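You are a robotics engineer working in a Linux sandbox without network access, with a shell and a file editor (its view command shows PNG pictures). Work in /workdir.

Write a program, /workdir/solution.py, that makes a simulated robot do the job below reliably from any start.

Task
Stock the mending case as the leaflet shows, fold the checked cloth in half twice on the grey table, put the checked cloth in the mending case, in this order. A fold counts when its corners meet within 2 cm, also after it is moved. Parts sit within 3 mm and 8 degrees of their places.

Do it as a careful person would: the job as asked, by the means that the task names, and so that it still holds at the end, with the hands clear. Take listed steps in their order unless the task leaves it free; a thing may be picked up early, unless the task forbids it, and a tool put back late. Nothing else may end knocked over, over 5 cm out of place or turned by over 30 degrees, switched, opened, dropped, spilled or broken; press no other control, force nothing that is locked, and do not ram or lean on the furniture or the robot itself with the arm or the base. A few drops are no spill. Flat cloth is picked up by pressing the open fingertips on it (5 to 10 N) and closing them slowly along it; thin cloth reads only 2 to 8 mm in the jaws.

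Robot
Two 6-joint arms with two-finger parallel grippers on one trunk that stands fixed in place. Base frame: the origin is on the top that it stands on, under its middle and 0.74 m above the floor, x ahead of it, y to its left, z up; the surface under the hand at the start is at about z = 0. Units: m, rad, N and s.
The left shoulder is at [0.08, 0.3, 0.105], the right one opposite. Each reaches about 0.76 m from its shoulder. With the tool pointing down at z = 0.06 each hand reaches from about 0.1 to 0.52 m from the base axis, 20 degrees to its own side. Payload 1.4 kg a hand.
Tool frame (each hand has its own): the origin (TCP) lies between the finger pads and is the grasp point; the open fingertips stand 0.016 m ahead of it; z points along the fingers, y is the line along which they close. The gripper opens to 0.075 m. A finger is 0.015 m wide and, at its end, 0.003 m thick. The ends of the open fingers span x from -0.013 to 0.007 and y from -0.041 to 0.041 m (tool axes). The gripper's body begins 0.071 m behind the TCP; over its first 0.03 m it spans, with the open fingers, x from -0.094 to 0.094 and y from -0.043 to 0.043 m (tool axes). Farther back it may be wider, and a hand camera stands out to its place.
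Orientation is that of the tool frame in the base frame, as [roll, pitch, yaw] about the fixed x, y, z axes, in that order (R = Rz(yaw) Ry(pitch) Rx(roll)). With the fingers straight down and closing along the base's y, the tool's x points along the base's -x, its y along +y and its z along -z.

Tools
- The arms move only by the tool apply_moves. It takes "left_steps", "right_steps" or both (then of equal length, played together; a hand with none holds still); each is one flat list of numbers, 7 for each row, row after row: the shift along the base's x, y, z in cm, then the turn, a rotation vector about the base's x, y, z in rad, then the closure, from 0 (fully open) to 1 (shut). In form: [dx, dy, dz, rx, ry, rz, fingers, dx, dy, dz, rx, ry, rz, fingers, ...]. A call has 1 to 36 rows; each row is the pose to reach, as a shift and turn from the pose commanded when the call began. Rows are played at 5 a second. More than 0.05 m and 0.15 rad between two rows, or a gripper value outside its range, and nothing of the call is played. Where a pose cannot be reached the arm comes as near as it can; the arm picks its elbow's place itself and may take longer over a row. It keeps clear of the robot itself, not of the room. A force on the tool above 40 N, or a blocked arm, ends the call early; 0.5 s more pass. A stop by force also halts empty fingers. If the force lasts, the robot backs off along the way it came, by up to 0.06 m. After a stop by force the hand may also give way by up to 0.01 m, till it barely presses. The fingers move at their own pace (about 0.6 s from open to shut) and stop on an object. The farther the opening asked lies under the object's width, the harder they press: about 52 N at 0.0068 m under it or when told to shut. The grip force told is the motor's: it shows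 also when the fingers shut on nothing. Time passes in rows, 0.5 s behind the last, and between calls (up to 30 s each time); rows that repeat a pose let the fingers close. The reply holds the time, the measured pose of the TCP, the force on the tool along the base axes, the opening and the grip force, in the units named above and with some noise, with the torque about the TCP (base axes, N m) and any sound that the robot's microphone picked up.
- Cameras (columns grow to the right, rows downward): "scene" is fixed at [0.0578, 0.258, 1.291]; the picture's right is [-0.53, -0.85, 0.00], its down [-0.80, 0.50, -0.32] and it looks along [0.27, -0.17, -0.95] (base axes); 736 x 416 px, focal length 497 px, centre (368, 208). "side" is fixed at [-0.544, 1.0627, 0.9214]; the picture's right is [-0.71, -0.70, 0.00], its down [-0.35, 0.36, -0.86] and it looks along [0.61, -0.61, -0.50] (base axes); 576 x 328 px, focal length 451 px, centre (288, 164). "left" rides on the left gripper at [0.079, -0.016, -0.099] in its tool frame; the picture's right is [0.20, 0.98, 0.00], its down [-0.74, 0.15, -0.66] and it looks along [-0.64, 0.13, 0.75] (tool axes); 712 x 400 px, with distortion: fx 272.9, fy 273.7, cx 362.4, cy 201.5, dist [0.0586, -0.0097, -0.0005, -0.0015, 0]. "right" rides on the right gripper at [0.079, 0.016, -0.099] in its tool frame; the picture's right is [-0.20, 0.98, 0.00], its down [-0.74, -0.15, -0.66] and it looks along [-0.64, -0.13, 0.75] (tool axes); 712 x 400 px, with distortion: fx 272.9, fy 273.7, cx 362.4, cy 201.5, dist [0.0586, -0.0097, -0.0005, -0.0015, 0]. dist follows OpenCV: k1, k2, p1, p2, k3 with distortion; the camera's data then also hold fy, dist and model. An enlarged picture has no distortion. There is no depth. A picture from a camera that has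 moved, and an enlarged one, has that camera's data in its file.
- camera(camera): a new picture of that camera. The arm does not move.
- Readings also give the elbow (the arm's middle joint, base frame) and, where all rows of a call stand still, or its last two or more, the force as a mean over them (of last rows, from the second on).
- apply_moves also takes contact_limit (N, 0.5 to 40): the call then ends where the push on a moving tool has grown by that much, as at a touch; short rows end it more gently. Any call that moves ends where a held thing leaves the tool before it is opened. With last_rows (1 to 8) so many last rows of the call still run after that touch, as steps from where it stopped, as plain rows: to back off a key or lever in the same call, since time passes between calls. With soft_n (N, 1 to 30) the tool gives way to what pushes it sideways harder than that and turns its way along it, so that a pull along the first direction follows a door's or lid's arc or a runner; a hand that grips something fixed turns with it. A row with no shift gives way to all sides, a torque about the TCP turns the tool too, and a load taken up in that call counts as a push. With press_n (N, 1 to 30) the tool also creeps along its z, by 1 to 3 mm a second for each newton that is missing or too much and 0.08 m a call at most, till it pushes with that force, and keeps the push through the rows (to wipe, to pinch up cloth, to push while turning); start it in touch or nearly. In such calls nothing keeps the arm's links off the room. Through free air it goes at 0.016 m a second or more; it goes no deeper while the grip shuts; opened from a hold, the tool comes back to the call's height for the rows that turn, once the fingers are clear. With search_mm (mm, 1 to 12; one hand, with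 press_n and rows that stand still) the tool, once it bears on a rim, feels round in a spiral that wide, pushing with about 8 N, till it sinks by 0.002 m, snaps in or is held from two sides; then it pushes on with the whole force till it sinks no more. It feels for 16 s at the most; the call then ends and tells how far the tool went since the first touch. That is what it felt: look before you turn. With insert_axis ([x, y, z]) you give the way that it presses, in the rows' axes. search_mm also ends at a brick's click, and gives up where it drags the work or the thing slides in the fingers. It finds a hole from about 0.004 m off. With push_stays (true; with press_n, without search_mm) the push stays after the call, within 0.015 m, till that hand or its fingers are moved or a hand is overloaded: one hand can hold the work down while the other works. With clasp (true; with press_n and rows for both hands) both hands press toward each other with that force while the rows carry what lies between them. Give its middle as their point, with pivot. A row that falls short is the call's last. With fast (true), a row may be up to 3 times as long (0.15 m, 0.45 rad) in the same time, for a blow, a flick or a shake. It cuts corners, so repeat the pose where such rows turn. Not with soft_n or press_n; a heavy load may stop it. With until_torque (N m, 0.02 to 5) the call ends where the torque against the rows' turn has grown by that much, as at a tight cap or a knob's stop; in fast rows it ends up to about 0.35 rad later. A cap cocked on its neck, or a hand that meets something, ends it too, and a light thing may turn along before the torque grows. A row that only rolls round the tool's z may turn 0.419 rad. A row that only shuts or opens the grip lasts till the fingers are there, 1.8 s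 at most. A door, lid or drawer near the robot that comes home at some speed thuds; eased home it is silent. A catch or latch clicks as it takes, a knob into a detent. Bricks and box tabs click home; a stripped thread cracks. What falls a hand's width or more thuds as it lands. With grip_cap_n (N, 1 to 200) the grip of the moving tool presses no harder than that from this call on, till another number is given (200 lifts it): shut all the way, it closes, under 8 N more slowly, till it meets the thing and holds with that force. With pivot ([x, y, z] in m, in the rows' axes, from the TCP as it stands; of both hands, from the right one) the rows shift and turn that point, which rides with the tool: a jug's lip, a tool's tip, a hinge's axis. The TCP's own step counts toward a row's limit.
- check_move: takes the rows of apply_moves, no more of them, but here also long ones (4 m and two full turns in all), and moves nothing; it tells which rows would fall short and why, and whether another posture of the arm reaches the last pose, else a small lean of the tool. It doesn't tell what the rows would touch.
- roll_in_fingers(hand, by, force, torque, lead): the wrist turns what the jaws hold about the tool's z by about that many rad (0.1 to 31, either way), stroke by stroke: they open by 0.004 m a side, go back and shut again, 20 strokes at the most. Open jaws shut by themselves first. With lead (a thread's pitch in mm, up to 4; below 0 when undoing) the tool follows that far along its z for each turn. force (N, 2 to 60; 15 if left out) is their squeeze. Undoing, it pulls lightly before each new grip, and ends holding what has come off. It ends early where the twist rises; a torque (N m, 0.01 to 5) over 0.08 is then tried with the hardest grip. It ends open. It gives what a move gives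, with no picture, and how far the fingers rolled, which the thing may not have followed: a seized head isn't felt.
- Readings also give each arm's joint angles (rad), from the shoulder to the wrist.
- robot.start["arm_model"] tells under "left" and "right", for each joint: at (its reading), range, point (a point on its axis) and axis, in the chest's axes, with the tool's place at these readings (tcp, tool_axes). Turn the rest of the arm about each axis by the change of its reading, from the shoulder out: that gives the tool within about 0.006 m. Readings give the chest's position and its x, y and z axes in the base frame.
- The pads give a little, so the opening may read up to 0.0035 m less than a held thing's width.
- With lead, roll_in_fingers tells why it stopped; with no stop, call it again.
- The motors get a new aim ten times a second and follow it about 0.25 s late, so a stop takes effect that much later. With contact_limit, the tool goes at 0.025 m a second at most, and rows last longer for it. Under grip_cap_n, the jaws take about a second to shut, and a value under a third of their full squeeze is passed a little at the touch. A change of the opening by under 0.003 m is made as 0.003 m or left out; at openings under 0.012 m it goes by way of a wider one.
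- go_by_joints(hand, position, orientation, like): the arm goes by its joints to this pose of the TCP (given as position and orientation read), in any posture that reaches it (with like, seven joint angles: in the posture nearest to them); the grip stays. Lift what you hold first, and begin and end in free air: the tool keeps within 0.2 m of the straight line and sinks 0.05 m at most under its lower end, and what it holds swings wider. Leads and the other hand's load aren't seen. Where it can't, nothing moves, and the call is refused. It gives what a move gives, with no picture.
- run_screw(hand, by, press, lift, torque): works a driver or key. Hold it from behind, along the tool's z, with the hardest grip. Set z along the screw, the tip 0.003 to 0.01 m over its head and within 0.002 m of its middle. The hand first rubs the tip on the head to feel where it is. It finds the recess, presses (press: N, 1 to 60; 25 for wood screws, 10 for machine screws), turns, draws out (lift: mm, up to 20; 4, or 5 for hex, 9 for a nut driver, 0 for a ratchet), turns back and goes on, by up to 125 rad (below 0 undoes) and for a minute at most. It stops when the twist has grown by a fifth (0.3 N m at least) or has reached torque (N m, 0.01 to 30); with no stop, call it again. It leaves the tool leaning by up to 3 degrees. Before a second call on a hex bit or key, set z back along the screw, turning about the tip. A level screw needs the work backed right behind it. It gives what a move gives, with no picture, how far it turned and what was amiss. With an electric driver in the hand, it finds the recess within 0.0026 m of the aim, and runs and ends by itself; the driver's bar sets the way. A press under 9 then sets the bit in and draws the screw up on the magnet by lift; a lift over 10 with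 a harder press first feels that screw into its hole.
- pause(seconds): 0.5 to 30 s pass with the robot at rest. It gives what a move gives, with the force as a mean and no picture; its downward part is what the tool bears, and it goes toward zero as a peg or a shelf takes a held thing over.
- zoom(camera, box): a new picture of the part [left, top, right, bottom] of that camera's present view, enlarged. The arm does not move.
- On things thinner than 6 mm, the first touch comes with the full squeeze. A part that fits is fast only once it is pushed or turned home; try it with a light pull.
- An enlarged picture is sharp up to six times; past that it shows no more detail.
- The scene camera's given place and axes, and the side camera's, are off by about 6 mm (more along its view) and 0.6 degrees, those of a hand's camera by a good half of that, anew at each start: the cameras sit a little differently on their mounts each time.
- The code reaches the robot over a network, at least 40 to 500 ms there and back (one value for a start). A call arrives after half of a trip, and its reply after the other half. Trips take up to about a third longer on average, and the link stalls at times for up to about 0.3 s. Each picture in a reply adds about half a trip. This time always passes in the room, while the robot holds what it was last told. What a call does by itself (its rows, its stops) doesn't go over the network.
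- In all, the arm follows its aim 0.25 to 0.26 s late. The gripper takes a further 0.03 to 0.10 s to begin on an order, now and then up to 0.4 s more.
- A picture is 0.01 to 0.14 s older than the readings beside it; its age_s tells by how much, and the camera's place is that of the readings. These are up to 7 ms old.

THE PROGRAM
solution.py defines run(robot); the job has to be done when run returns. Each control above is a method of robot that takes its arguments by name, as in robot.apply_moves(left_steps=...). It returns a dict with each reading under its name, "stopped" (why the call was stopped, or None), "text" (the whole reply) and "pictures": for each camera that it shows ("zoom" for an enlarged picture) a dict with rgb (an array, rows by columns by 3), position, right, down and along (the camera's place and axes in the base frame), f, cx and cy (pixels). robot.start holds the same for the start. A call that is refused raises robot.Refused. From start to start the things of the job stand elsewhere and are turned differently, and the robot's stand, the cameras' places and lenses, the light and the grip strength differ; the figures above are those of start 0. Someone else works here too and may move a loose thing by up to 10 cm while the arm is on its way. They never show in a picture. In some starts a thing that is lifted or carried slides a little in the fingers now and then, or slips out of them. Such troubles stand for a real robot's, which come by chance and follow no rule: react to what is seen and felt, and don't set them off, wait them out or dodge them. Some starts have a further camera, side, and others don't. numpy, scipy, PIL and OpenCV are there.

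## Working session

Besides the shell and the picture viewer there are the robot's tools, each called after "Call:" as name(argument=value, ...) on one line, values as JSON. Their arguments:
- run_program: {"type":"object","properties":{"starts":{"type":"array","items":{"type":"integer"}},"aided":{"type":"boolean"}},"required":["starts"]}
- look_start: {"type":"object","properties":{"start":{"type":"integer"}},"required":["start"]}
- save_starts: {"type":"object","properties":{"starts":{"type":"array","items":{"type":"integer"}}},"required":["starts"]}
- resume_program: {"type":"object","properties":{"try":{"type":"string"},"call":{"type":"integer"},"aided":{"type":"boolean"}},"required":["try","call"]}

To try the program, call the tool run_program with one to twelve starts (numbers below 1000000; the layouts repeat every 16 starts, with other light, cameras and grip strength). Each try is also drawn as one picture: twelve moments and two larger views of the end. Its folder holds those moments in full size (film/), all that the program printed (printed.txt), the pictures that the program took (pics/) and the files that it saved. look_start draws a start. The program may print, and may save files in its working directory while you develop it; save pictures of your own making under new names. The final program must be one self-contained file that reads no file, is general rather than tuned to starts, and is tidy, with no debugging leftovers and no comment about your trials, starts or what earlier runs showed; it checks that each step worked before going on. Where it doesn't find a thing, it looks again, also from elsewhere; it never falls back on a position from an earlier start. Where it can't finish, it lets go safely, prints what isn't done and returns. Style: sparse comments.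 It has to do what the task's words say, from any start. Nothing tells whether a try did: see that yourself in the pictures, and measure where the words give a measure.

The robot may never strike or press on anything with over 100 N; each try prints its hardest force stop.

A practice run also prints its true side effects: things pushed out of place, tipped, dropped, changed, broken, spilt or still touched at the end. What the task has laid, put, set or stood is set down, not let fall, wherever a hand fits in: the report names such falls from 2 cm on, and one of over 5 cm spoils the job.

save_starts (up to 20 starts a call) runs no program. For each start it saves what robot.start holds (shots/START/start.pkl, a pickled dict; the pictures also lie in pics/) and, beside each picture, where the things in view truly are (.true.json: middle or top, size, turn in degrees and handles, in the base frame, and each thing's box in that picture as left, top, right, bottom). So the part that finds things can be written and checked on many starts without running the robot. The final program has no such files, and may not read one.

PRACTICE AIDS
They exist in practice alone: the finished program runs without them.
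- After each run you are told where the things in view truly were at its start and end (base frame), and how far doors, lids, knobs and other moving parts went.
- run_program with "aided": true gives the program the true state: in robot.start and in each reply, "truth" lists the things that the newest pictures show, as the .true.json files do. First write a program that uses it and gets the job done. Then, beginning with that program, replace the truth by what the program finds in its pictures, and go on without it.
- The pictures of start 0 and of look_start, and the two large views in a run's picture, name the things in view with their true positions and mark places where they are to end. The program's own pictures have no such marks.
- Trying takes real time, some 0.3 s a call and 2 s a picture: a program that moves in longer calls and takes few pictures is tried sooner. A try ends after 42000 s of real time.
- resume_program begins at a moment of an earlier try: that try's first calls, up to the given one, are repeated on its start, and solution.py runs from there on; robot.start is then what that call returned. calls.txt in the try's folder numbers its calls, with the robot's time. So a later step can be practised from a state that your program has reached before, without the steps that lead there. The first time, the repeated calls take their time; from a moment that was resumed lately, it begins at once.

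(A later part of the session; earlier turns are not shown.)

Call:
run_program(starts=[400,401,2,404,405,406,408,409,13,412,414,415], aided=true)

```text
start 400: the program ran to its end; ended at 541 s after 303 calls; force stops 1, the hardest at 42 N; side effects: none; picture: runs/213_start400/film.png
truly, at the start (base frame, m): cotton spool middle [0.608, -0.289, 0.017], turned -85.0 degrees; cotton spool middle [0.57, -0.341, 0.017], turned -99.0 degrees; cotton spool middle [0.171, -0.197, 0.017], turned 55.0 degrees; cotton spool middle [0.337, -0.315, 0.017], turned 88.0 degrees; cotton spool middle [0.617, -0.213, 0.017], turned -111.0 degrees; pin pot middle [0.293, -0.381, 0.013], turned 149.0 degrees; thimble middle [0.333, -0.47, 0.011], turned -112.0 degrees; needle tube middle [0.398, -0.299, 0.031], turned 33.0 degrees; tape measure middle [0.475, -0.467, 0.008], turned -158.0 degrees; checked cloth middle [0.386, 0.232, 0.001], its own corners [[0.227, 0.417, 0.002], [0.205, 0.084, 0.001], [0.536, 0.055, 0.001], [0.559, 0.388, 0.001]], 100% lying open; grey table top [0.348, 0.08, 0.0], turned -90.0 degrees; mending case top [0.441, -0.142, 0.005], turned -90.0 degrees; mending case middle [0.398, -0.142, 0.017], turned -90.0 degrees; mending kit leaflet middle [0.647, 0.203, 0.143], turned -90.0 degrees
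truly, at the end (base frame, m): cotton spool middle [0.608, -0.289, 0.017], turned -85.0 degrees; cotton spool middle [0.57, -0.341, 0.017], turned -99.0 degrees; cotton spool middle [0.171, -0.197, 0.017], turned 55.0 degrees; cotton spool middle [0.337, -0.315, 0.017], turned 88.0 degrees; cotton spool middle [0.617, -0.213, 0.017], turned -111.0 degrees; pin pot middle [0.293, -0.381, 0.013], turned 149.0 degrees; thimble middle [0.333, -0.47, 0.011], turned -112.0 degrees; needle tube middle [0.398, -0.299, 0.031], turned 33.0 degrees; tape measure middle [0.475, -0.467, 0.008], turned -158.0 degrees; checked cloth middle [0.448, -0.143, 0.009], its own corners [[0.364, -0.065, 0.014], [0.37, -0.062, 0.007], [0.372, -0.065, 0.008], [0.384, -0.059, 0.016]], 26% lying open; grey table top [0.348, 0.08, 0.0], turned -90.0 degrees; mending case top [0.441, -0.142, 0.005], turned -90.0 degrees

start 401: the program ran to its end; ended at 371 s after 260 calls; force stops 0; side effects: none; picture: runs/213_start401/film.png
truly, at the start (base frame, m): cotton spool middle [0.13, -0.549, 0.017], turned 121.0 degrees; cotton spool middle [0.202, -0.575, 0.017], turned -163.0 degrees; cotton spool middle [0.37, -0.457, 0.017], turned -91.0 degrees; cotton spool middle [0.022, -0.419, 0.017], turned 75.0 degrees; cotton spool middle [0.473, -0.537, 0.017], turned 107.0 degrees; pin pot middle [0.28, -0.479, 0.013], turned 41.0 degrees; thimble middle [0.557, -0.437, 0.011], turned 62.0 degrees; needle tube middle [0.431, -0.588, 0.031], turned 64.0 degrees; tape measure middle [0.617, -0.387, 0.008], turned 70.0 degrees; checked cloth middle [0.334, 0.078, 0.001], its own corners [[0.124, 0.201, 0.002], [0.21, -0.121, 0.001], [0.533, -0.041, 0.001], [0.446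, 0.281, 0.001]], 100% lying open; grey table top [0.298, -0.07, 0.0], turned -90.0 degrees; mending case top [0.391, -0.292, 0.005], turned -90.0 degrees; mending case middle [0.348, -0.292, 0.017], turned -90.0 degrees; mending kit leaflet middle [0.614, 0.014, 0.143], turned -91.0 degrees
truly, at the end (base frame, m): cotton spool middle [0.13, -0.549, 0.017], turned 121.0 degrees; cotton spool middle [0.202, -0.575, 0.017], turned -163.0 degrees; cotton spool middle [0.37, -0.457, 0.017], turned -91.0 degrees; cotton spool middle [0.022, -0.419, 0.017], turned 75.0 degrees; cotton spool middle [0.473, -0.537, 0.017], turned 107.0 degrees; pin pot middle [0.28, -0.479, 0.013], turned 41.0 degrees; thimble middle [0.557, -0.437, 0.011], turned 62.0 degrees; needle tube middle [0.431, -0.588, 0.031], turned 64.0 degrees; tape measure middle [0.617, -0.387, 0.008], turned 70.0 degrees; checked cloth middle [0.399, -0.291, 0.01], its own corners [[0.317, -0.217, 0.018], [0.324, -0.207, 0.006], [0.325, -0.209, 0.008], [0.335, -0.206, 0.017]], 26% lying open; grey table top [0.298, -0.07, 0.0], turned -90.0 degrees; mending case top [0.391, -0.292, 0.005], turned -90.0 degrees; mending kit leaflet middle [0.614, 0.014, 0.143], turned -91.0 degrees; mending case middle [0.348, -0.292, 0.017], turned -90.0 degrees

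start 2: the program ran to its end; ended at 423 s after 291 calls; force stops 0; side effects: none; picture: runs/213_start2/film.png
truly, at the start (base frame, m): cotton spool middle [0.306, -0.59, 0.017], turned 42.0 degrees; cotton spool middle [0.118, -0.582, 0.017], turned -128.0 degrees; cotton spool middle [0.396, -0.587, 0.017], turned -150.0 degrees; cotton spool middle [-0.015, -0.398, 0.017], turned 23.0 degrees; cotton spool middle [0.114, -0.524, 0.017], turned 66.0 degrees; pin pot middle [0.403, -0.642, 0.013], turned 72.0 degrees; thimble middle [0.24, -0.616, 0.011], turned 137.0 degrees; needle tube middle [0.537, -0.478, 0.031], turned -17.0 degrees; tape measure middle [0.127, -0.659, 0.008], turned 171.0 degrees; checked cloth middle [0.277, -0.04, 0.001], its own corners [[0.059, 0.07, 0.002], [0.166, -0.246, 0.001], [0.483, -0.146, 0.001], [0.377, 0.17, 0.001]], 100% lying open; grey table top [0.298, -0.17, 0.0], turned -90.0 degrees; mending case top [0.391, -0.392, 0.005], turned -90.0 degrees; mending case middle [0.348, -0.392, 0.017], turned -90.0 degrees; mending kit leaflet middle [0.613, -0.023, 0.143], turned -88.0 degrees
truly, at the end (base frame, m): cotton spool middle [0.306, -0.59, 0.017], turned 42.0 degrees; cotton spool middle [0.118, -0.582, 0.017], turned -128.0 degrees; cotton spool middle [0.396, -0.587, 0.017], turned -150.0 degrees; cotton spool middle [-0.015, -0.398, 0.017], turned 23.0 degrees; cotton spool middle [0.114, -0.524, 0.017], turned 66.0 degrees; pin pot middle [0.403, -0.642, 0.013], turned 72.0 degrees; thimble middle [0.24, -0.616, 0.011], turned 137.0 degrees; needle tube middle [0.537, -0.478, 0.031], turned -17.0 degrees; tape measure middle [0.127, -0.659, 0.008], turned 171.0 degrees; checked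 cloth middle [0.402, -0.394, 0.011], its own corners [[0.329, -0.322, 0.012], [0.332, -0.299, 0.007], [0.326, -0.307, 0.008], [0.341, -0.311, 0.01]], 26% lying open; grey table top [0.298, -0.17, 0.0], turned -90.0 degrees; mending case top [0.391, -0.392, 0.005], turned -90.0 degrees; mending kit leaflet middle [0.613, -0.023, 0.143], turned -88.0 degrees; mending case middle [0.348, -0.392, 0.017], turned -90.0 degrees

start 404: the program ran to its end; ended at 446 s after 272 calls; force stops 0; side effects: none; picture: runs/213_start404/film.png
truly, at the start (base frame, m): cotton spool middle [0.238, -0.55, 0.017], turned -22.0 degrees; cotton spool middle [0.297, -0.564, 0.017], turned -26.0 degrees; cotton spool middle [0.179, -0.671, 0.017], turned -90.0 degrees; cotton spool middle [0.074, -0.525, 0.017], turned -172.0 degrees; cotton spool middle [0.421, -0.557, 0.017], turned 168.0 degrees; pin pot middle [0.36, -0.617, 0.013], turned -133.0 degrees; thimble middle [0.366, -0.712, 0.011], turned -142.0 degrees; needle tube middle [0.007, -0.447, 0.031], turned -57.0 degrees; tape measure middle [0.113, -0.59, 0.008], turned 7.0 degrees; checked cloth middle [0.284, -0.082, 0.001], its own corners [[0.092, 0.068, 0.002], [0.136, -0.263, 0.001], [0.466, -0.226, 0.001], [0.423, 0.105, 0.001]], 100% lying open; grey table top [0.298, -0.17, 0.0], turned -90.0 degrees; mending case top [0.391, -0.392, 0.005], turned -90.0 degrees; mending case middle [0.348, -0.392, 0.017], turned -90.0 degrees; mending kit leaflet middle [0.611, -0.083, 0.143], turned -89.0 degrees
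truly, at the end (base frame, m): cotton spool middle [0.238, -0.55, 0.017], turned -22.0 degrees; cotton spool middle [0.297, -0.564, 0.017], turned -26.0 degrees; cotton spool middle [0.179, -0.671, 0.017], turned -90.0 degrees; cotton spool middle [0.074, -0.525, 0.017], turned -172.0 degrees; cotton spool middle [0.421, -0.557, 0.017], turned 168.0 degrees; pin pot middle [0.36, -0.617, 0.013], turned -133.0 degrees; thimble middle [0.366, -0.712, 0.011], turned -142.0 degrees; needle tube middle [0.007, -0.447, 0.031], turned -57.0 degrees; tape measure middle [0.113, -0.59, 0.008], turned 7.0 degrees; checked cloth middle [0.408, -0.403, 0.01], its own corners [[0.337, -0.323, 0.014], [0.345, -0.309, 0.006], [0.344, -0.308, 0.008], [0.347, -0.315, 0.017]], 26% lying open; grey table top [0.298, -0.17, 0.0], turned -90.0 degrees; mending case top [0.391, -0.392, 0.005], turned -90.0 degrees; mending case middle [0.348, -0.392, 0.017], turned -90.0 degrees

start 405: the program ran to its end; ended at 490 s after 336 calls; force stops 0; side effects: none; picture: runs/213_start405/film.png
truly, at the start (base frame, m): cotton spool middle [0.391, -0.34, 0.017], turned 119.0 degrees; cotton spool middle [0.42, -0.41, 0.017], turned 96.0 degrees; cotton spool middle [0.271, -0.38, 0.017], turned 52.0 degrees; cotton spool middle [0.318, -0.478, 0.017], turned -21.0 degrees; cotton spool middle [0.153, -0.262, 0.017], turned 86.0 degrees; pin pot middle [0.335, -0.321, 0.013], turned 126.0 degrees; thimble middle [0.583, -0.333, 0.011], turned 71.0 degrees; needle tube middle [0.445, -0.316, 0.031], turned 153.0 degrees; tape measure middle [0.223, -0.44, 0.008], turned 131.0 degrees; checked cloth middle [0.365, 0.21, 0.001], its own corners [[0.146, 0.317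, 0.002], [0.257, 0.003, 0.001], [0.572, 0.107, 0.001], [0.461, 0.422, 0.001]], 100% lying open; mending case top [0.441, -0.142, 0.005], turned -90.0 degrees; mending case middle [0.398, -0.142, 0.017], turned -90.0 degrees; mending kit leaflet middle [0.662, 0.301, 0.143], turned -94.0 degrees
truly, at the end (base frame, m): cotton spool middle [0.391, -0.34, 0.017], turned 119.0 degrees; cotton spool middle [0.42, -0.41, 0.017], turned 96.0 degrees; cotton spool middle [0.271, -0.38, 0.017], turned 52.0 degrees; cotton spool middle [0.318, -0.478, 0.017], turned -21.0 degrees; cotton spool middle [0.153, -0.262, 0.017], turned 86.0 degrees; pin pot middle [0.335, -0.321, 0.013], turned 126.0 degrees; thimble middle [0.583, -0.333, 0.011], turned 71.0 degrees; needle tube middle [0.445, -0.316, 0.031], turned 153.0 degrees; tape measure middle [0.223, -0.44, 0.008], turned 131.0 degrees; checked cloth middle [0.45, -0.151, 0.012], its own corners [[0.376, -0.071, 0.015], [0.365, -0.078, 0.006], [0.368, -0.079, 0.008], [0.388, -0.065, 0.011]], 25% lying open; grey table top [0.348, 0.08, 0.0], turned -90.0 degrees; mending case top [0.441, -0.142, 0.005], turned -90.0 degrees; mending case middle [0.398, -0.142, 0.017], turned -90.0 degrees

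start 406: the program ran to its end; ended at 469 s after 274 calls; force stops 0; side effects: none; picture: runs/213_start406/film.png
truly, at the start (base frame, m): cotton spool middle [0.381, -0.362, 0.017], turned -148.0 degrees; cotton spool middle [0.199, -0.219, 0.017], turned 176.0 degrees; cotton spool middle [0.358, -0.48, 0.017], turned -150.0 degrees; cotton spool middle [0.137, -0.377, 0.017], turned 28.0 degrees; cotton spool middle [0.444, -0.449, 0.017], turned 179.0 degrees; pin pot middle [0.237, -0.303, 0.013], turned 19.0 degrees; thimble middle [0.129, -0.243, 0.011], turned -41.0 degrees; needle tube middle [0.496, -0.3, 0.031], turned -67.0 degrees; tape measure middle [0.555, -0.318, 0.008], turned -37.0 degrees; checked cloth middle [0.4, 0.235, 0.001], its own corners [[0.222, 0.401, 0.002], [0.237, 0.067, 0.001], [0.569, 0.076, 0.001], [0.554, 0.409, 0.001]], 100% lying open; grey table top [0.348, 0.08, 0.0], turned -90.0 degrees; mending case top [0.441, -0.142, 0.005], turned -90.0 degrees; mending case middle [0.398, -0.142, 0.017], turned -90.0 degrees; mending kit leaflet middle [0.666, 0.253, 0.143], turned -89.0 degrees
truly, at the end (base frame, m): cotton spool middle [0.381, -0.362, 0.017], turned -148.0 degrees; cotton spool middle [0.199, -0.219, 0.017], turned 176.0 degrees; cotton spool middle [0.358, -0.48, 0.017], turned -150.0 degrees; cotton spool middle [0.137, -0.377, 0.017], turned 28.0 degrees; cotton spool middle [0.444, -0.449, 0.017], turned 179.0 degrees; pin pot middle [0.237, -0.303, 0.013], turned 19.0 degrees; thimble middle [0.129, -0.243, 0.011], turned -41.0 degrees; needle tube middle [0.496, -0.3, 0.031], turned -67.0 degrees; tape measure middle [0.555, -0.318, 0.008], turned -37.0 degrees; checked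 cloth middle [0.455, -0.156, 0.01], its own corners [[0.376, -0.084, 0.013], [0.37, -0.077, 0.007], [0.372, -0.076, 0.008], [0.386, -0.077, 0.01]], 26% lying open; grey table top [0.348, 0.08, 0.0], turned -90.0 degrees; mending case top [0.441, -0.142, 0.005], turned -90.0 degrees; mending case middle [0.398, -0.142, 0.017], turned -90.0 degrees

start 408: the program ran to its end; ended at 512 s after 298 calls; force stops 0; side effects: none; picture: runs/213_start408/film.png
truly, at the start (base frame, m): cotton spool middle [0.224, -0.436, 0.017], turned 161.0 degrees; cotton spool middle [0.141, -0.548, 0.017], turned 29.0 degrees; cotton spool middle [0.245, -0.538, 0.017], turned 99.0 degrees; cotton spool middle [0.599, -0.375, 0.017], turned 159.0 degrees; cotton spool middle [0.349, -0.529, 0.017], turned -36.0 degrees; pin pot middle [0.399, -0.422, 0.013], turned 82.0 degrees; thimble middle [0.494, -0.403, 0.011], turned -43.0 degrees; needle tube middle [0.197, -0.478, 0.031], turned 24.0 degrees; tape measure middle [0.031, -0.447, 0.008], turned 172.0 degrees; checked cloth middle [0.335, 0.129, 0.001], its own corners [[0.145, 0.28, 0.002], [0.186, -0.051, 0.001], [0.516, -0.016, 0.001], [0.475, 0.315, 0.001]], 100% lying open; grey table top [0.298, -0.02, 0.0], turned -90.0 degrees; mending case top [0.391, -0.242, 0.005], turned -90.0 degrees; mending kit leaflet middle [0.611, 0.156, 0.143], turned -86.0 degrees; mending case middle [0.348, -0.242, 0.017], turned -90.0 degrees
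truly, at the end (base frame, m): cotton spool middle [0.224, -0.436, 0.017], turned 161.0 degrees; cotton spool middle [0.141, -0.548, 0.017], turned 29.0 degrees; cotton spool middle [0.245, -0.538, 0.017], turned 99.0 degrees; cotton spool middle [0.599, -0.375, 0.017], turned 159.0 degrees; cotton spool middle [0.349, -0.529, 0.017], turned -36.0 degrees; pin pot middle [0.399, -0.422, 0.013], turned 82.0 degrees; thimble middle [0.494, -0.403, 0.011], turned -43.0 degrees; needle tube middle [0.197, -0.478, 0.031], turned 24.0 degrees; tape measure middle [0.031, -0.447, 0.008], turned 172.0 degrees; checked cloth middle [0.414, -0.259, 0.01], its own corners [[0.331, -0.187, 0.015], [0.338, -0.177, 0.006], [0.334, -0.176, 0.008], [0.345, -0.181, 0.015]], 27% lying open; grey table top [0.298, -0.02, 0.0], turned -90.0 degrees; mending case top [0.391, -0.242, 0.005], turned -90.0 degrees; mending kit leaflet middle [0.611, 0.156, 0.143], turned -86.0 degrees

start 409: the program ran to its end; ended at 403 s after 278 calls; force stops 0; side effects: none; picture: runs/213_start409/film.png
truly, at the start (base frame, m): cotton spool middle [0.367, -0.557, 0.017], turned -92.0 degrees; cotton spool middle [0.422, -0.606, 0.017], turned 103.0 degrees; cotton spool middle [0.454, -0.67, 0.017], turned 170.0 degrees; cotton spool middle [0.14, -0.508, 0.017], turned 2.0 degrees; cotton spool middle [0.188, -0.489, 0.017], turned 12.0 degrees; pin pot middle [0.661, -0.443, 0.013], turned 84.0 degrees; thimble middle [0.395, -0.515, 0.011], turned 91.0 degrees; needle tube middle [0.45, -0.559, 0.031], turned -173.0 degrees; tape measure middle [0.298, -0.525, 0.008], turned -175.0 degrees; checked cloth middle [0.336, 0.042, 0.001], its own corners [[0.105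, 0.118, 0.002], [0.256, -0.179, 0.001], [0.555, -0.034, 0.001], [0.404, 0.264, 0.001]], 100% lying open; grey table top [0.348, -0.12, 0.0], turned -90.0 degrees; mending case top [0.441, -0.342, 0.005], turned -90.0 degrees; mending kit leaflet middle [0.66, 0.069, 0.143], turned -92.0 degrees; mending case middle [0.398, -0.342, 0.017], turned -90.0 degrees
truly, at the end (base frame, m): cotton spool middle [0.367, -0.557, 0.017], turned -92.0 degrees; cotton spool middle [0.422, -0.606, 0.017], turned 103.0 degrees; cotton spool middle [0.454, -0.67, 0.017], turned 170.0 degrees; cotton spool middle [0.14, -0.508, 0.017], turned 2.0 degrees; cotton spool middle [0.188, -0.489, 0.017], turned 12.0 degrees; pin pot middle [0.661, -0.443, 0.013], turned 84.0 degrees; thimble middle [0.395, -0.515, 0.011], turned 91.0 degrees; needle tube middle [0.45, -0.559, 0.031], turned -173.0 degrees; tape measure middle [0.298, -0.525, 0.008], turned -175.0 degrees; checked cloth middle [0.456, -0.352, 0.011], its own corners [[0.378, -0.275, 0.017], [0.392, -0.263, 0.007], [0.39, -0.264, 0.008], [0.388, -0.27, 0.017]], 26% lying open; grey table top [0.348, -0.12, 0.0], turned -90.0 degrees; mending case top [0.441, -0.342, 0.005], turned -90.0 degrees; mending case middle [0.398, -0.342, 0.017], turned -90.0 degrees

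start 13: the program ran to its end; ended at 404 s after 261 calls; force stops 0; side effects: none; picture: runs/213_start13/film.png
truly, at the start (base frame, m): cotton spool middle [0.056, -0.473, 0.017], turned -27.0 degrees; cotton spool middle [0.288, -0.62, 0.017], turned 107.0 degrees; cotton spool middle [0.468, -0.498, 0.017], turned 150.0 degrees; cotton spool middle [0.14, -0.47, 0.017], turned 128.0 degrees; cotton spool middle [0.198, -0.545, 0.017], turned -156.0 degrees; pin pot middle [0.396, -0.567, 0.013], turned 113.0 degrees; thimble middle [0.585, -0.343, 0.011], turned 150.0 degrees; needle tube middle [0.487, -0.581, 0.031], turned -117.0 degrees; tape measure middle [0.256, -0.475, 0.008], turned 70.0 degrees; checked cloth middle [0.334, 0.066, 0.001], its own corners [[0.168, 0.244, 0.002], [0.159, -0.089, 0.001], [0.491, -0.105, 0.001], [0.5, 0.229, 0.001]], 100% lying open; grey table top [0.298, -0.07, 0.0], turned -90.0 degrees; mending case top [0.391, -0.292, 0.005], turned -90.0 degrees; mending kit leaflet middle [0.613, 0.055, 0.143], turned -87.0 degrees
truly, at the end (base frame, m): cotton spool middle [0.056, -0.473, 0.017], turned -27.0 degrees; cotton spool middle [0.288, -0.62, 0.017], turned 107.0 degrees; cotton spool middle [0.468, -0.498, 0.017], turned 150.0 degrees; cotton spool middle [0.14, -0.47, 0.017], turned 128.0 degrees; cotton spool middle [0.198, -0.545, 0.017], turned -156.0 degrees; pin pot middle [0.396, -0.567, 0.013], turned 113.0 degrees; thimble middle [0.585, -0.343, 0.011], turned 150.0 degrees; needle tube middle [0.487, -0.581, 0.031], turned -117.0 degrees; tape measure middle [0.256, -0.475, 0.008], turned 70.0 degrees; checked cloth middle [0.414, -0.3, 0.01], its own corners [[0.339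, -0.218, 0.014], [0.34, -0.213, 0.006], [0.341, -0.212, 0.008], [0.348, -0.215, 0.011]], 25% lying open; grey table top [0.298, -0.07, 0.0], turned -90.0 degrees; mending case top [0.391, -0.292, 0.005], turned -90.0 degrees; mending kit leaflet middle [0.613, 0.055, 0.143], turned -87.0 degrees

start 412: the program ran to its end; ended at 468 s after 278 calls; force stops 0; side effects: none; picture: runs/213_start412/film.png
truly, at the start (base frame, m): cotton spool middle [0.262, -0.296, 0.017], turned -46.0 degrees; cotton spool middle [0.373, -0.397, 0.017], turned -142.0 degrees; cotton spool middle [0.131, -0.433, 0.017], turned -128.0 degrees; cotton spool middle [0.579, -0.356, 0.017], turned -25.0 degrees; cotton spool middle [0.436, -0.303, 0.017], turned 135.0 degrees; pin pot middle [0.485, -0.388, 0.013], turned 57.0 degrees; thimble middle [0.306, -0.489, 0.011], turned -143.0 degrees; needle tube middle [0.636, -0.378, 0.031], turned 104.0 degrees; tape measure middle [0.141, -0.214, 0.008], turned 153.0 degrees; checked cloth middle [0.353, 0.18, 0.001], its own corners [[0.157, 0.325, 0.002], [0.21, -0.005, 0.001], [0.539, 0.041, 0.001], [0.487, 0.37, 0.001]], 100% lying open; grey table top [0.348, 0.08, 0.0], turned -90.0 degrees; mending case top [0.441, -0.142, 0.005], turned -90.0 degrees; mending case middle [0.398, -0.142, 0.017], turned -90.0 degrees; mending kit leaflet middle [0.664, 0.196, 0.143], turned -93.0 degrees
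truly, at the end (base frame, m): cotton spool middle [0.262, -0.296, 0.017], turned -46.0 degrees; cotton spool middle [0.373, -0.397, 0.017], turned -142.0 degrees; cotton spool middle [0.131, -0.433, 0.017], turned -128.0 degrees; cotton spool middle [0.579, -0.356, 0.017], turned -25.0 degrees; cotton spool middle [0.436, -0.303, 0.017], turned 135.0 degrees; pin pot middle [0.485, -0.388, 0.013], turned 57.0 degrees; thimble middle [0.306, -0.489, 0.011], turned -143.0 degrees; needle tube middle [0.636, -0.378, 0.031], turned 104.0 degrees; tape measure middle [0.141, -0.214, 0.008], turned 153.0 degrees; checked cloth middle [0.446, -0.14, 0.01], its own corners [[0.373, -0.226, 0.018], [0.372, -0.213, 0.006], [0.375, -0.223, 0.008], [0.362, -0.217, 0.01]], 26% lying open; grey table top [0.348, 0.08, 0.0], turned -90.0 degrees; mending case top [0.441, -0.142, 0.005], turned -90.0 degrees; mending case middle [0.398, -0.142, 0.017], turned -90.0 degrees; mending kit leaflet middle [0.664, 0.196, 0.143], turned -93.0 degrees

start 414: the program ran to its end; ended at 442 s after 290 calls; force stops 0; side effects: none; picture: runs/213_start414/film.png
truly, at the start (base frame, m): cotton spool middle [0.465, -0.314, 0.017], turned 29.0 degrees; cotton spool middle [0.592, -0.308, 0.017], turned -33.0 degrees; cotton spool middle [0.27, -0.454, 0.017], turned 60.0 degrees; cotton spool middle [0.146, -0.342, 0.017], turned 137.0 degrees; cotton spool middle [0.273, -0.372, 0.017], turned 65.0 degrees; pin pot middle [0.342, -0.43, 0.013], turned 57.0 degrees; thimble middle [0.162, -0.124, 0.011], turned 9.0 degrees; needle tube middle [0.473, -0.396, 0.031], turned -18.0 degrees; tape measure middle [0.331, -0.327, 0.008], turned -177.0 degrees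; checked cloth middle [0.369, 0.211, 0.001], its own corners [[0.194, 0.38, 0.002], [0.203, 0.046, 0.001], [0.536, 0.049, 0.001], [0.526, 0.383, 0.001]], 100% lying open; grey table top [0.348, 0.08, 0.0], turned -90.0 degrees; mending case top [0.441, -0.142, 0.005], turned -90.0 degrees; mending case middle [0.398, -0.142, 0.017], turned -90.0 degrees; mending kit leaflet middle [0.674, 0.284, 0.143], turned -91.0 degrees
truly, at the end (base frame, m): cotton spool middle [0.465, -0.314, 0.017], turned 29.0 degrees; cotton spool middle [0.592, -0.308, 0.017], turned -33.0 degrees; cotton spool middle [0.27, -0.454, 0.017], turned 60.0 degrees; cotton spool middle [0.146, -0.342, 0.017], turned 137.0 degrees; cotton spool middle [0.273, -0.372, 0.017], turned 65.0 degrees; pin pot middle [0.342, -0.43, 0.013], turned 57.0 degrees; thimble middle [0.162, -0.124, 0.011], turned 9.0 degrees; needle tube middle [0.473, -0.396, 0.031], turned -18.0 degrees; tape measure middle [0.331, -0.327, 0.008], turned -177.0 degrees; checked cloth middle [0.448, -0.157, 0.012], its own corners [[0.364, -0.106, 0.014], [0.363, -0.097, 0.006], [0.364, -0.1, 0.008], [0.378, -0.063, 0.016]], 26% lying open; grey table top [0.348, 0.08, 0.0], turned -90.0 degrees; mending case top [0.441, -0.142, 0.005], turned -90.0 degrees; mending case middle [0.398, -0.142, 0.017], turned -90.0 degrees

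start 415: the program ran to its end; ended at 622 s after 345 calls; force stops 0; side effects: none; picture: runs/213_start415/film.png
truly, at the start (base frame, m): cotton spool middle [0.34, -0.462, 0.017], turned 42.0 degrees; cotton spool middle [0.438, -0.356, 0.017], turned 110.0 degrees; cotton spool middle [0.577, -0.315, 0.017], turned -36.0 degrees; cotton spool middle [0.215, -0.371, 0.017], turned 172.0 degrees; cotton spool middle [0.581, -0.475, 0.017], turned 101.0 degrees; pin pot middle [0.191, -0.281, 0.013], turned -2.0 degrees; thimble middle [0.186, -0.18, 0.011], turned -105.0 degrees; tape measure middle [0.149, -0.461, 0.008], turned -81.0 degrees; checked cloth middle [0.335, 0.195, 0.001], its own corners [[0.136, 0.335, 0.002], [0.197, 0.007, 0.001], [0.525, 0.061, 0.001], [0.464, 0.389, 0.001]], 100% lying open; grey table top [0.348, 0.08, 0.0], turned -90.0 degrees; mending case top [0.441, -0.142, 0.005], turned -90.0 degrees; mending case middle [0.398, -0.142, 0.017], turned -90.0 degrees; mending kit leaflet middle [0.659, 0.2, 0.143], turned -88.0 degrees
truly, at the end (base frame, m): cotton spool middle [0.34, -0.462, 0.017], turned 42.0 degrees; cotton spool middle [0.438, -0.356, 0.017], turned 110.0 degrees; cotton spool middle [0.577, -0.315, 0.017], turned -36.0 degrees; cotton spool middle [0.581, -0.475, 0.017], turned 101.0 degrees; pin pot middle [0.191, -0.281, 0.013], turned -2.0 degrees; thimble middle [0.186, -0.18, 0.011], turned -105.0 degrees; needle tube middle [0.269, -0.467, 0.031], turned -115.0 degrees; tape measure middle [0.149, -0.461, 0.008], turned -81.0 degrees; checked cloth middle [0.446, -0.153, 0.01], its own corners [[0.359, -0.09, 0.011], [0.362, -0.074, 0.006], [0.362, -0.076, 0.008],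 [0.363, -0.081, 0.009]], 26% lying open; grey table top [0.348, 0.08, 0.0], turned -90.0 degrees; mending case top [0.441, -0.142, 0.005], turned -90.0 degrees; mending case middle [0.398, -0.142, 0.017], turned -90.0 degrees; mending kit leaflet middle [0.659, 0.2, 0.143], turned -88.0 degrees
```

```bash
cd /workdir; python3 t230.py 213 | sed 's/213.//; s/ L *-\?[0-9]*, *-\?[0-9]*//' | tr -s ' '; for d in runs/213*; do echo -n "$(grep 'NOTE lean' $d/log.txt | tail -n +3 | head -3 | awk '{printf "%d ",$7}');"; done; echo; python3 t208.py 213 2>&1 | cut -c1-120; grep -h "TROUBLE\|force on" runs/213*/log.txt | tr -s ' ' | cut -c1-260
```

```text
13 0 tip 10, 29 z 2 30 5, 2 z 3 | tip 11, 1 c0 14, 11 c3 12, 4 c1 -5, 4 c2 -6, 5 | up c0 -2,-22 4 c3 -2,-27 9 gap 2.2 
2 0 tip 4, 30 z 4 30 7, 0 z 3 | tip 8, 1 c0 5, 5 c3 -1, 9 c1 -6, 1 c2 -21, -7 | up c0 -32,-24 -33 c3 2,-26 7 gap 1.7 MISS
2 1 tip 8, 27 z 4 30 5, 0 z11 | tip 14, 1 c0 20, 18 c3 15, 7 c1 0, 0 c2 0, -1 | up c0 2,-12 6 c3 2,-23 19 gap 2.5 
400 0 tip 10, 25 z 1 30 6, 2 z 3 | tip 7, 1 c0 11, 3 c3 1, 4 c1 -14, 9 c2 -17, 8 | up c0 -7,-23 -2 c3 -2,-15 -5 gap 1.7 
401 0 tip 11, 27 z 2 30 5, 3 z 3 | tip 13, 9 c0 19, 15 c3 14, 15 c1 -9, -3 c2 -13, -5 | up c0 -8,-24 0 c3 -3,-18 -7 gap 2.0 
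404 0 tip 10, 27 z 2 30 7, -1 z 3 | tip 7, 2 c0 7, 7 c3 -2, 13 c1 -4, 1 c2 -7, -0 | up c0 -37,-17 -33 c3 -4,-28 9 gap 1.4 MISS
404 1 tip 9, 25 z 3 30 2, -1 z 3 | tip 13, -1 c0 16, 9 c3 16, 11 c1 0, 0 c2 -2, -2 | up c0 -1,-15 2 c3 -1,-15 5 gap 2.4 
405 0 tip 11, 28 z 1 30 6, 1 z 3 | tip 13, 3 c0 18, 16 c3 10, 5 c1 -4, 3 c2 -8, 2 | up c0 -1,-17 3 c3 -2,-25 9 gap 2.8 
406 0 tip 11, 27 z 1 30 5, 3 z 3 | tip 13, 3 c0 17, 16 c3 12, 8 c1 -8, 9 c2 -10, 9 | up c0 -2,-14 1 c3 -1,-19 8 gap 2.0 
408 0 tip 12, 25 z-1 30 6, 0 z 3 | tip 8, 3 c0 11, 7 c3 7, 12 c1 -8, -0 c2 -18, -8 | up c0 -34,-22 -32 c3 -2,-15 -3 gap 1.7 MISS
408 1 tip 11, 25 z-0 30 7, 13 z 3 | tip 11, 2 c0 19, -3 c3 9, 1 c1 -13, -7 c2 -9, -6 | up c0 -10,-28 -5 c3 -3,-13 10 gap 3.1 
409 0 tip 12, 26 z 2 30 6, 2 z 3 | tip 6, 2 c0 10, 13 c3 -3, 9 c1 -8, -3 c2 -16, -7 | up c0 -35,-17 -19 c3 -2,-21 -2 gap 1.6 MISS
409 1 tip 11, 24 z 2 30 16, 8 z 2 | tip 11, 0 c0 16, 12 c3 0, 0 c1 0, 0 c2 0, 0 | up c0 -3,-14 6 c3 -2,-18 2 gap 2.4 
412 0 tip 10, 30 z 2 30 7, 2 z 3 | tip 7, 1 c0 12, 4 c3 5, 9 c1 -9, 3 c2 -18, -2 | up c0 -11,-23 -3 c3 -1,-21 13 gap 1.7 
414 0 tip 11, 24 z 1 30 5, 3 z 3 | tip 11, 2 c0 17, 16 c3 11, 12 c1 -9, 10 c2 -13, 11 | up c0 -1,-13 -1 c3 -2,-13 -3 gap 1.9 
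415 0 tip 13, 26 z 1 30 5, 3 z 3 | tip 12, 5 c0 17, 8 c3 13, 11 c1 -7, -1 c2 -14, -3 | up c0 -36,-13 -26 c3 -1,-17 15 gap 1.7 MISS
415 1 tip 10, 19 z 1 30 6, -7 z13 | tip 13, -1 c0 16, 6 c3 11, 5 c1 -1, -0 c2 -1, -0 | up c0 -1,-14 0 c3 -0,-17 23 gap 2.7 
80 74 113 ;68 64 91 ;79 75 90 ;77 73 105 ;79 76 94 ;80 70 110 ;78 70 113 ;87 82 108 ;92 87 92 ;68 62 89 ;79 72 104 ;90 80 109 ;
213/401  L1  h 0.07 top22 fb  4 | c0   9, -3, 12 c3  -9,  5, 10 c2  -1, -3 | pre30  -5,  3 21  -5, -1 | M 19  21
213/2    L2  h 0.02 top24 fb-15 | c0  20, -7,  5 c3   9,  1,  3 c2   9, -9 | pre30  -7,  0 21  -6, -3 | M 22  24
213/404  L4  h 0.05 top25 fb -4 | c0  15, -6,  6 c3   5, -0, 11 c2  -0, -4 | pre30  -7, -1 21  -6, -1 | M 17  18
213/408  L8  h 0.01 top25 fb-13 | c0   8, -5,  9 c3   3,  3,  9 c2  -0, -7 | pre30  -6,  0 21  -6,  0 | M 13  15
213/409  L9  h 0.05 top27 fb -6 | c0  10,-13, 10 c3   5, -6, 12 c2   2, -6 | pre30  -6,  2 21  -5, -3 | M 19  21
213/13   L13 h 0.07 top26 fb  3 | c0   0,  4,  6 c3  -5,  4,  3 c2  -2, -2 | pre30  -5,  2 21  -4, -2 | M  7  10
213/400  L0  h 0.22 top24 fb  6 | c0   4, -2,  9 c3  -5, 11, 10 c2  -0, -2 | pre30  -6,  2 21  -5, -1 | M 16  21
213/405  L5  h 0.23 top33 fb  5 | c0  -3,  7,  8 c3 -15, 11,  4 c2   0, -3 | pre30  -6,  1 21  -6, -2 | M 21  27
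213/406  L6  h 0.20 top26 fb  5 | c0   4,  0,  6 c3  -4,  7,  4 c2  -3, -0 | pre30  -5,  3 21  -5, -1 | M 10  16
213/414  L14 h 0.21 top44 fb -3 | c0  11,  4,  8 c3 -32, 14,  8 c2   3, -2 | pre30  -5,  3 21  -4, -1 | M 44  45
213/415  L15 h 0.24 top23 fb -7 | c0  15, -1,  5 c3   7, -3,  3 c2   1, -2 | pre30  -5,  3 21  -4, -0 | M 16  17
17 31s move l 16 [358.2 346.7 18.9] F [-1.0, 0.1, -0.3] gap 0.0 40.2 stops so far: 1, the hardest at 42 N stopped in row 3 (right hand): the force on the tool passed its limit at 42 N (the readings are from after the stop); the commanded pose is now the measur
17 31s move r 16 [358.2 107.9 19.2] F [3.5, 4.7, 1.4] gap 0.0 0.1 stops so far: 1, the hardest at 42 N stopped in row 3 (right hand): the force on the tool passed its limit at 42 N (the readings are from after the stop); the commanded pose is now the measured 
17 31s TROUBLE stopped in row 3 (right hand): the force on the tool passed its limit at 42 N (the readings are from after the stop); the commanded pose is now the measured one [('persist', 2652), ('fold_twice', 2539), ('fold', 2522), ('arrange', 2516), ('slide
201 340s TROUBLE the right arm fell short [('persist', 2652), ('fold_twice', 2539), ('fold', 2531), ('make', 2364), ('let_go', 2141), ('go', 2092), ('carry', 1349), ('play', 1340)]
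```

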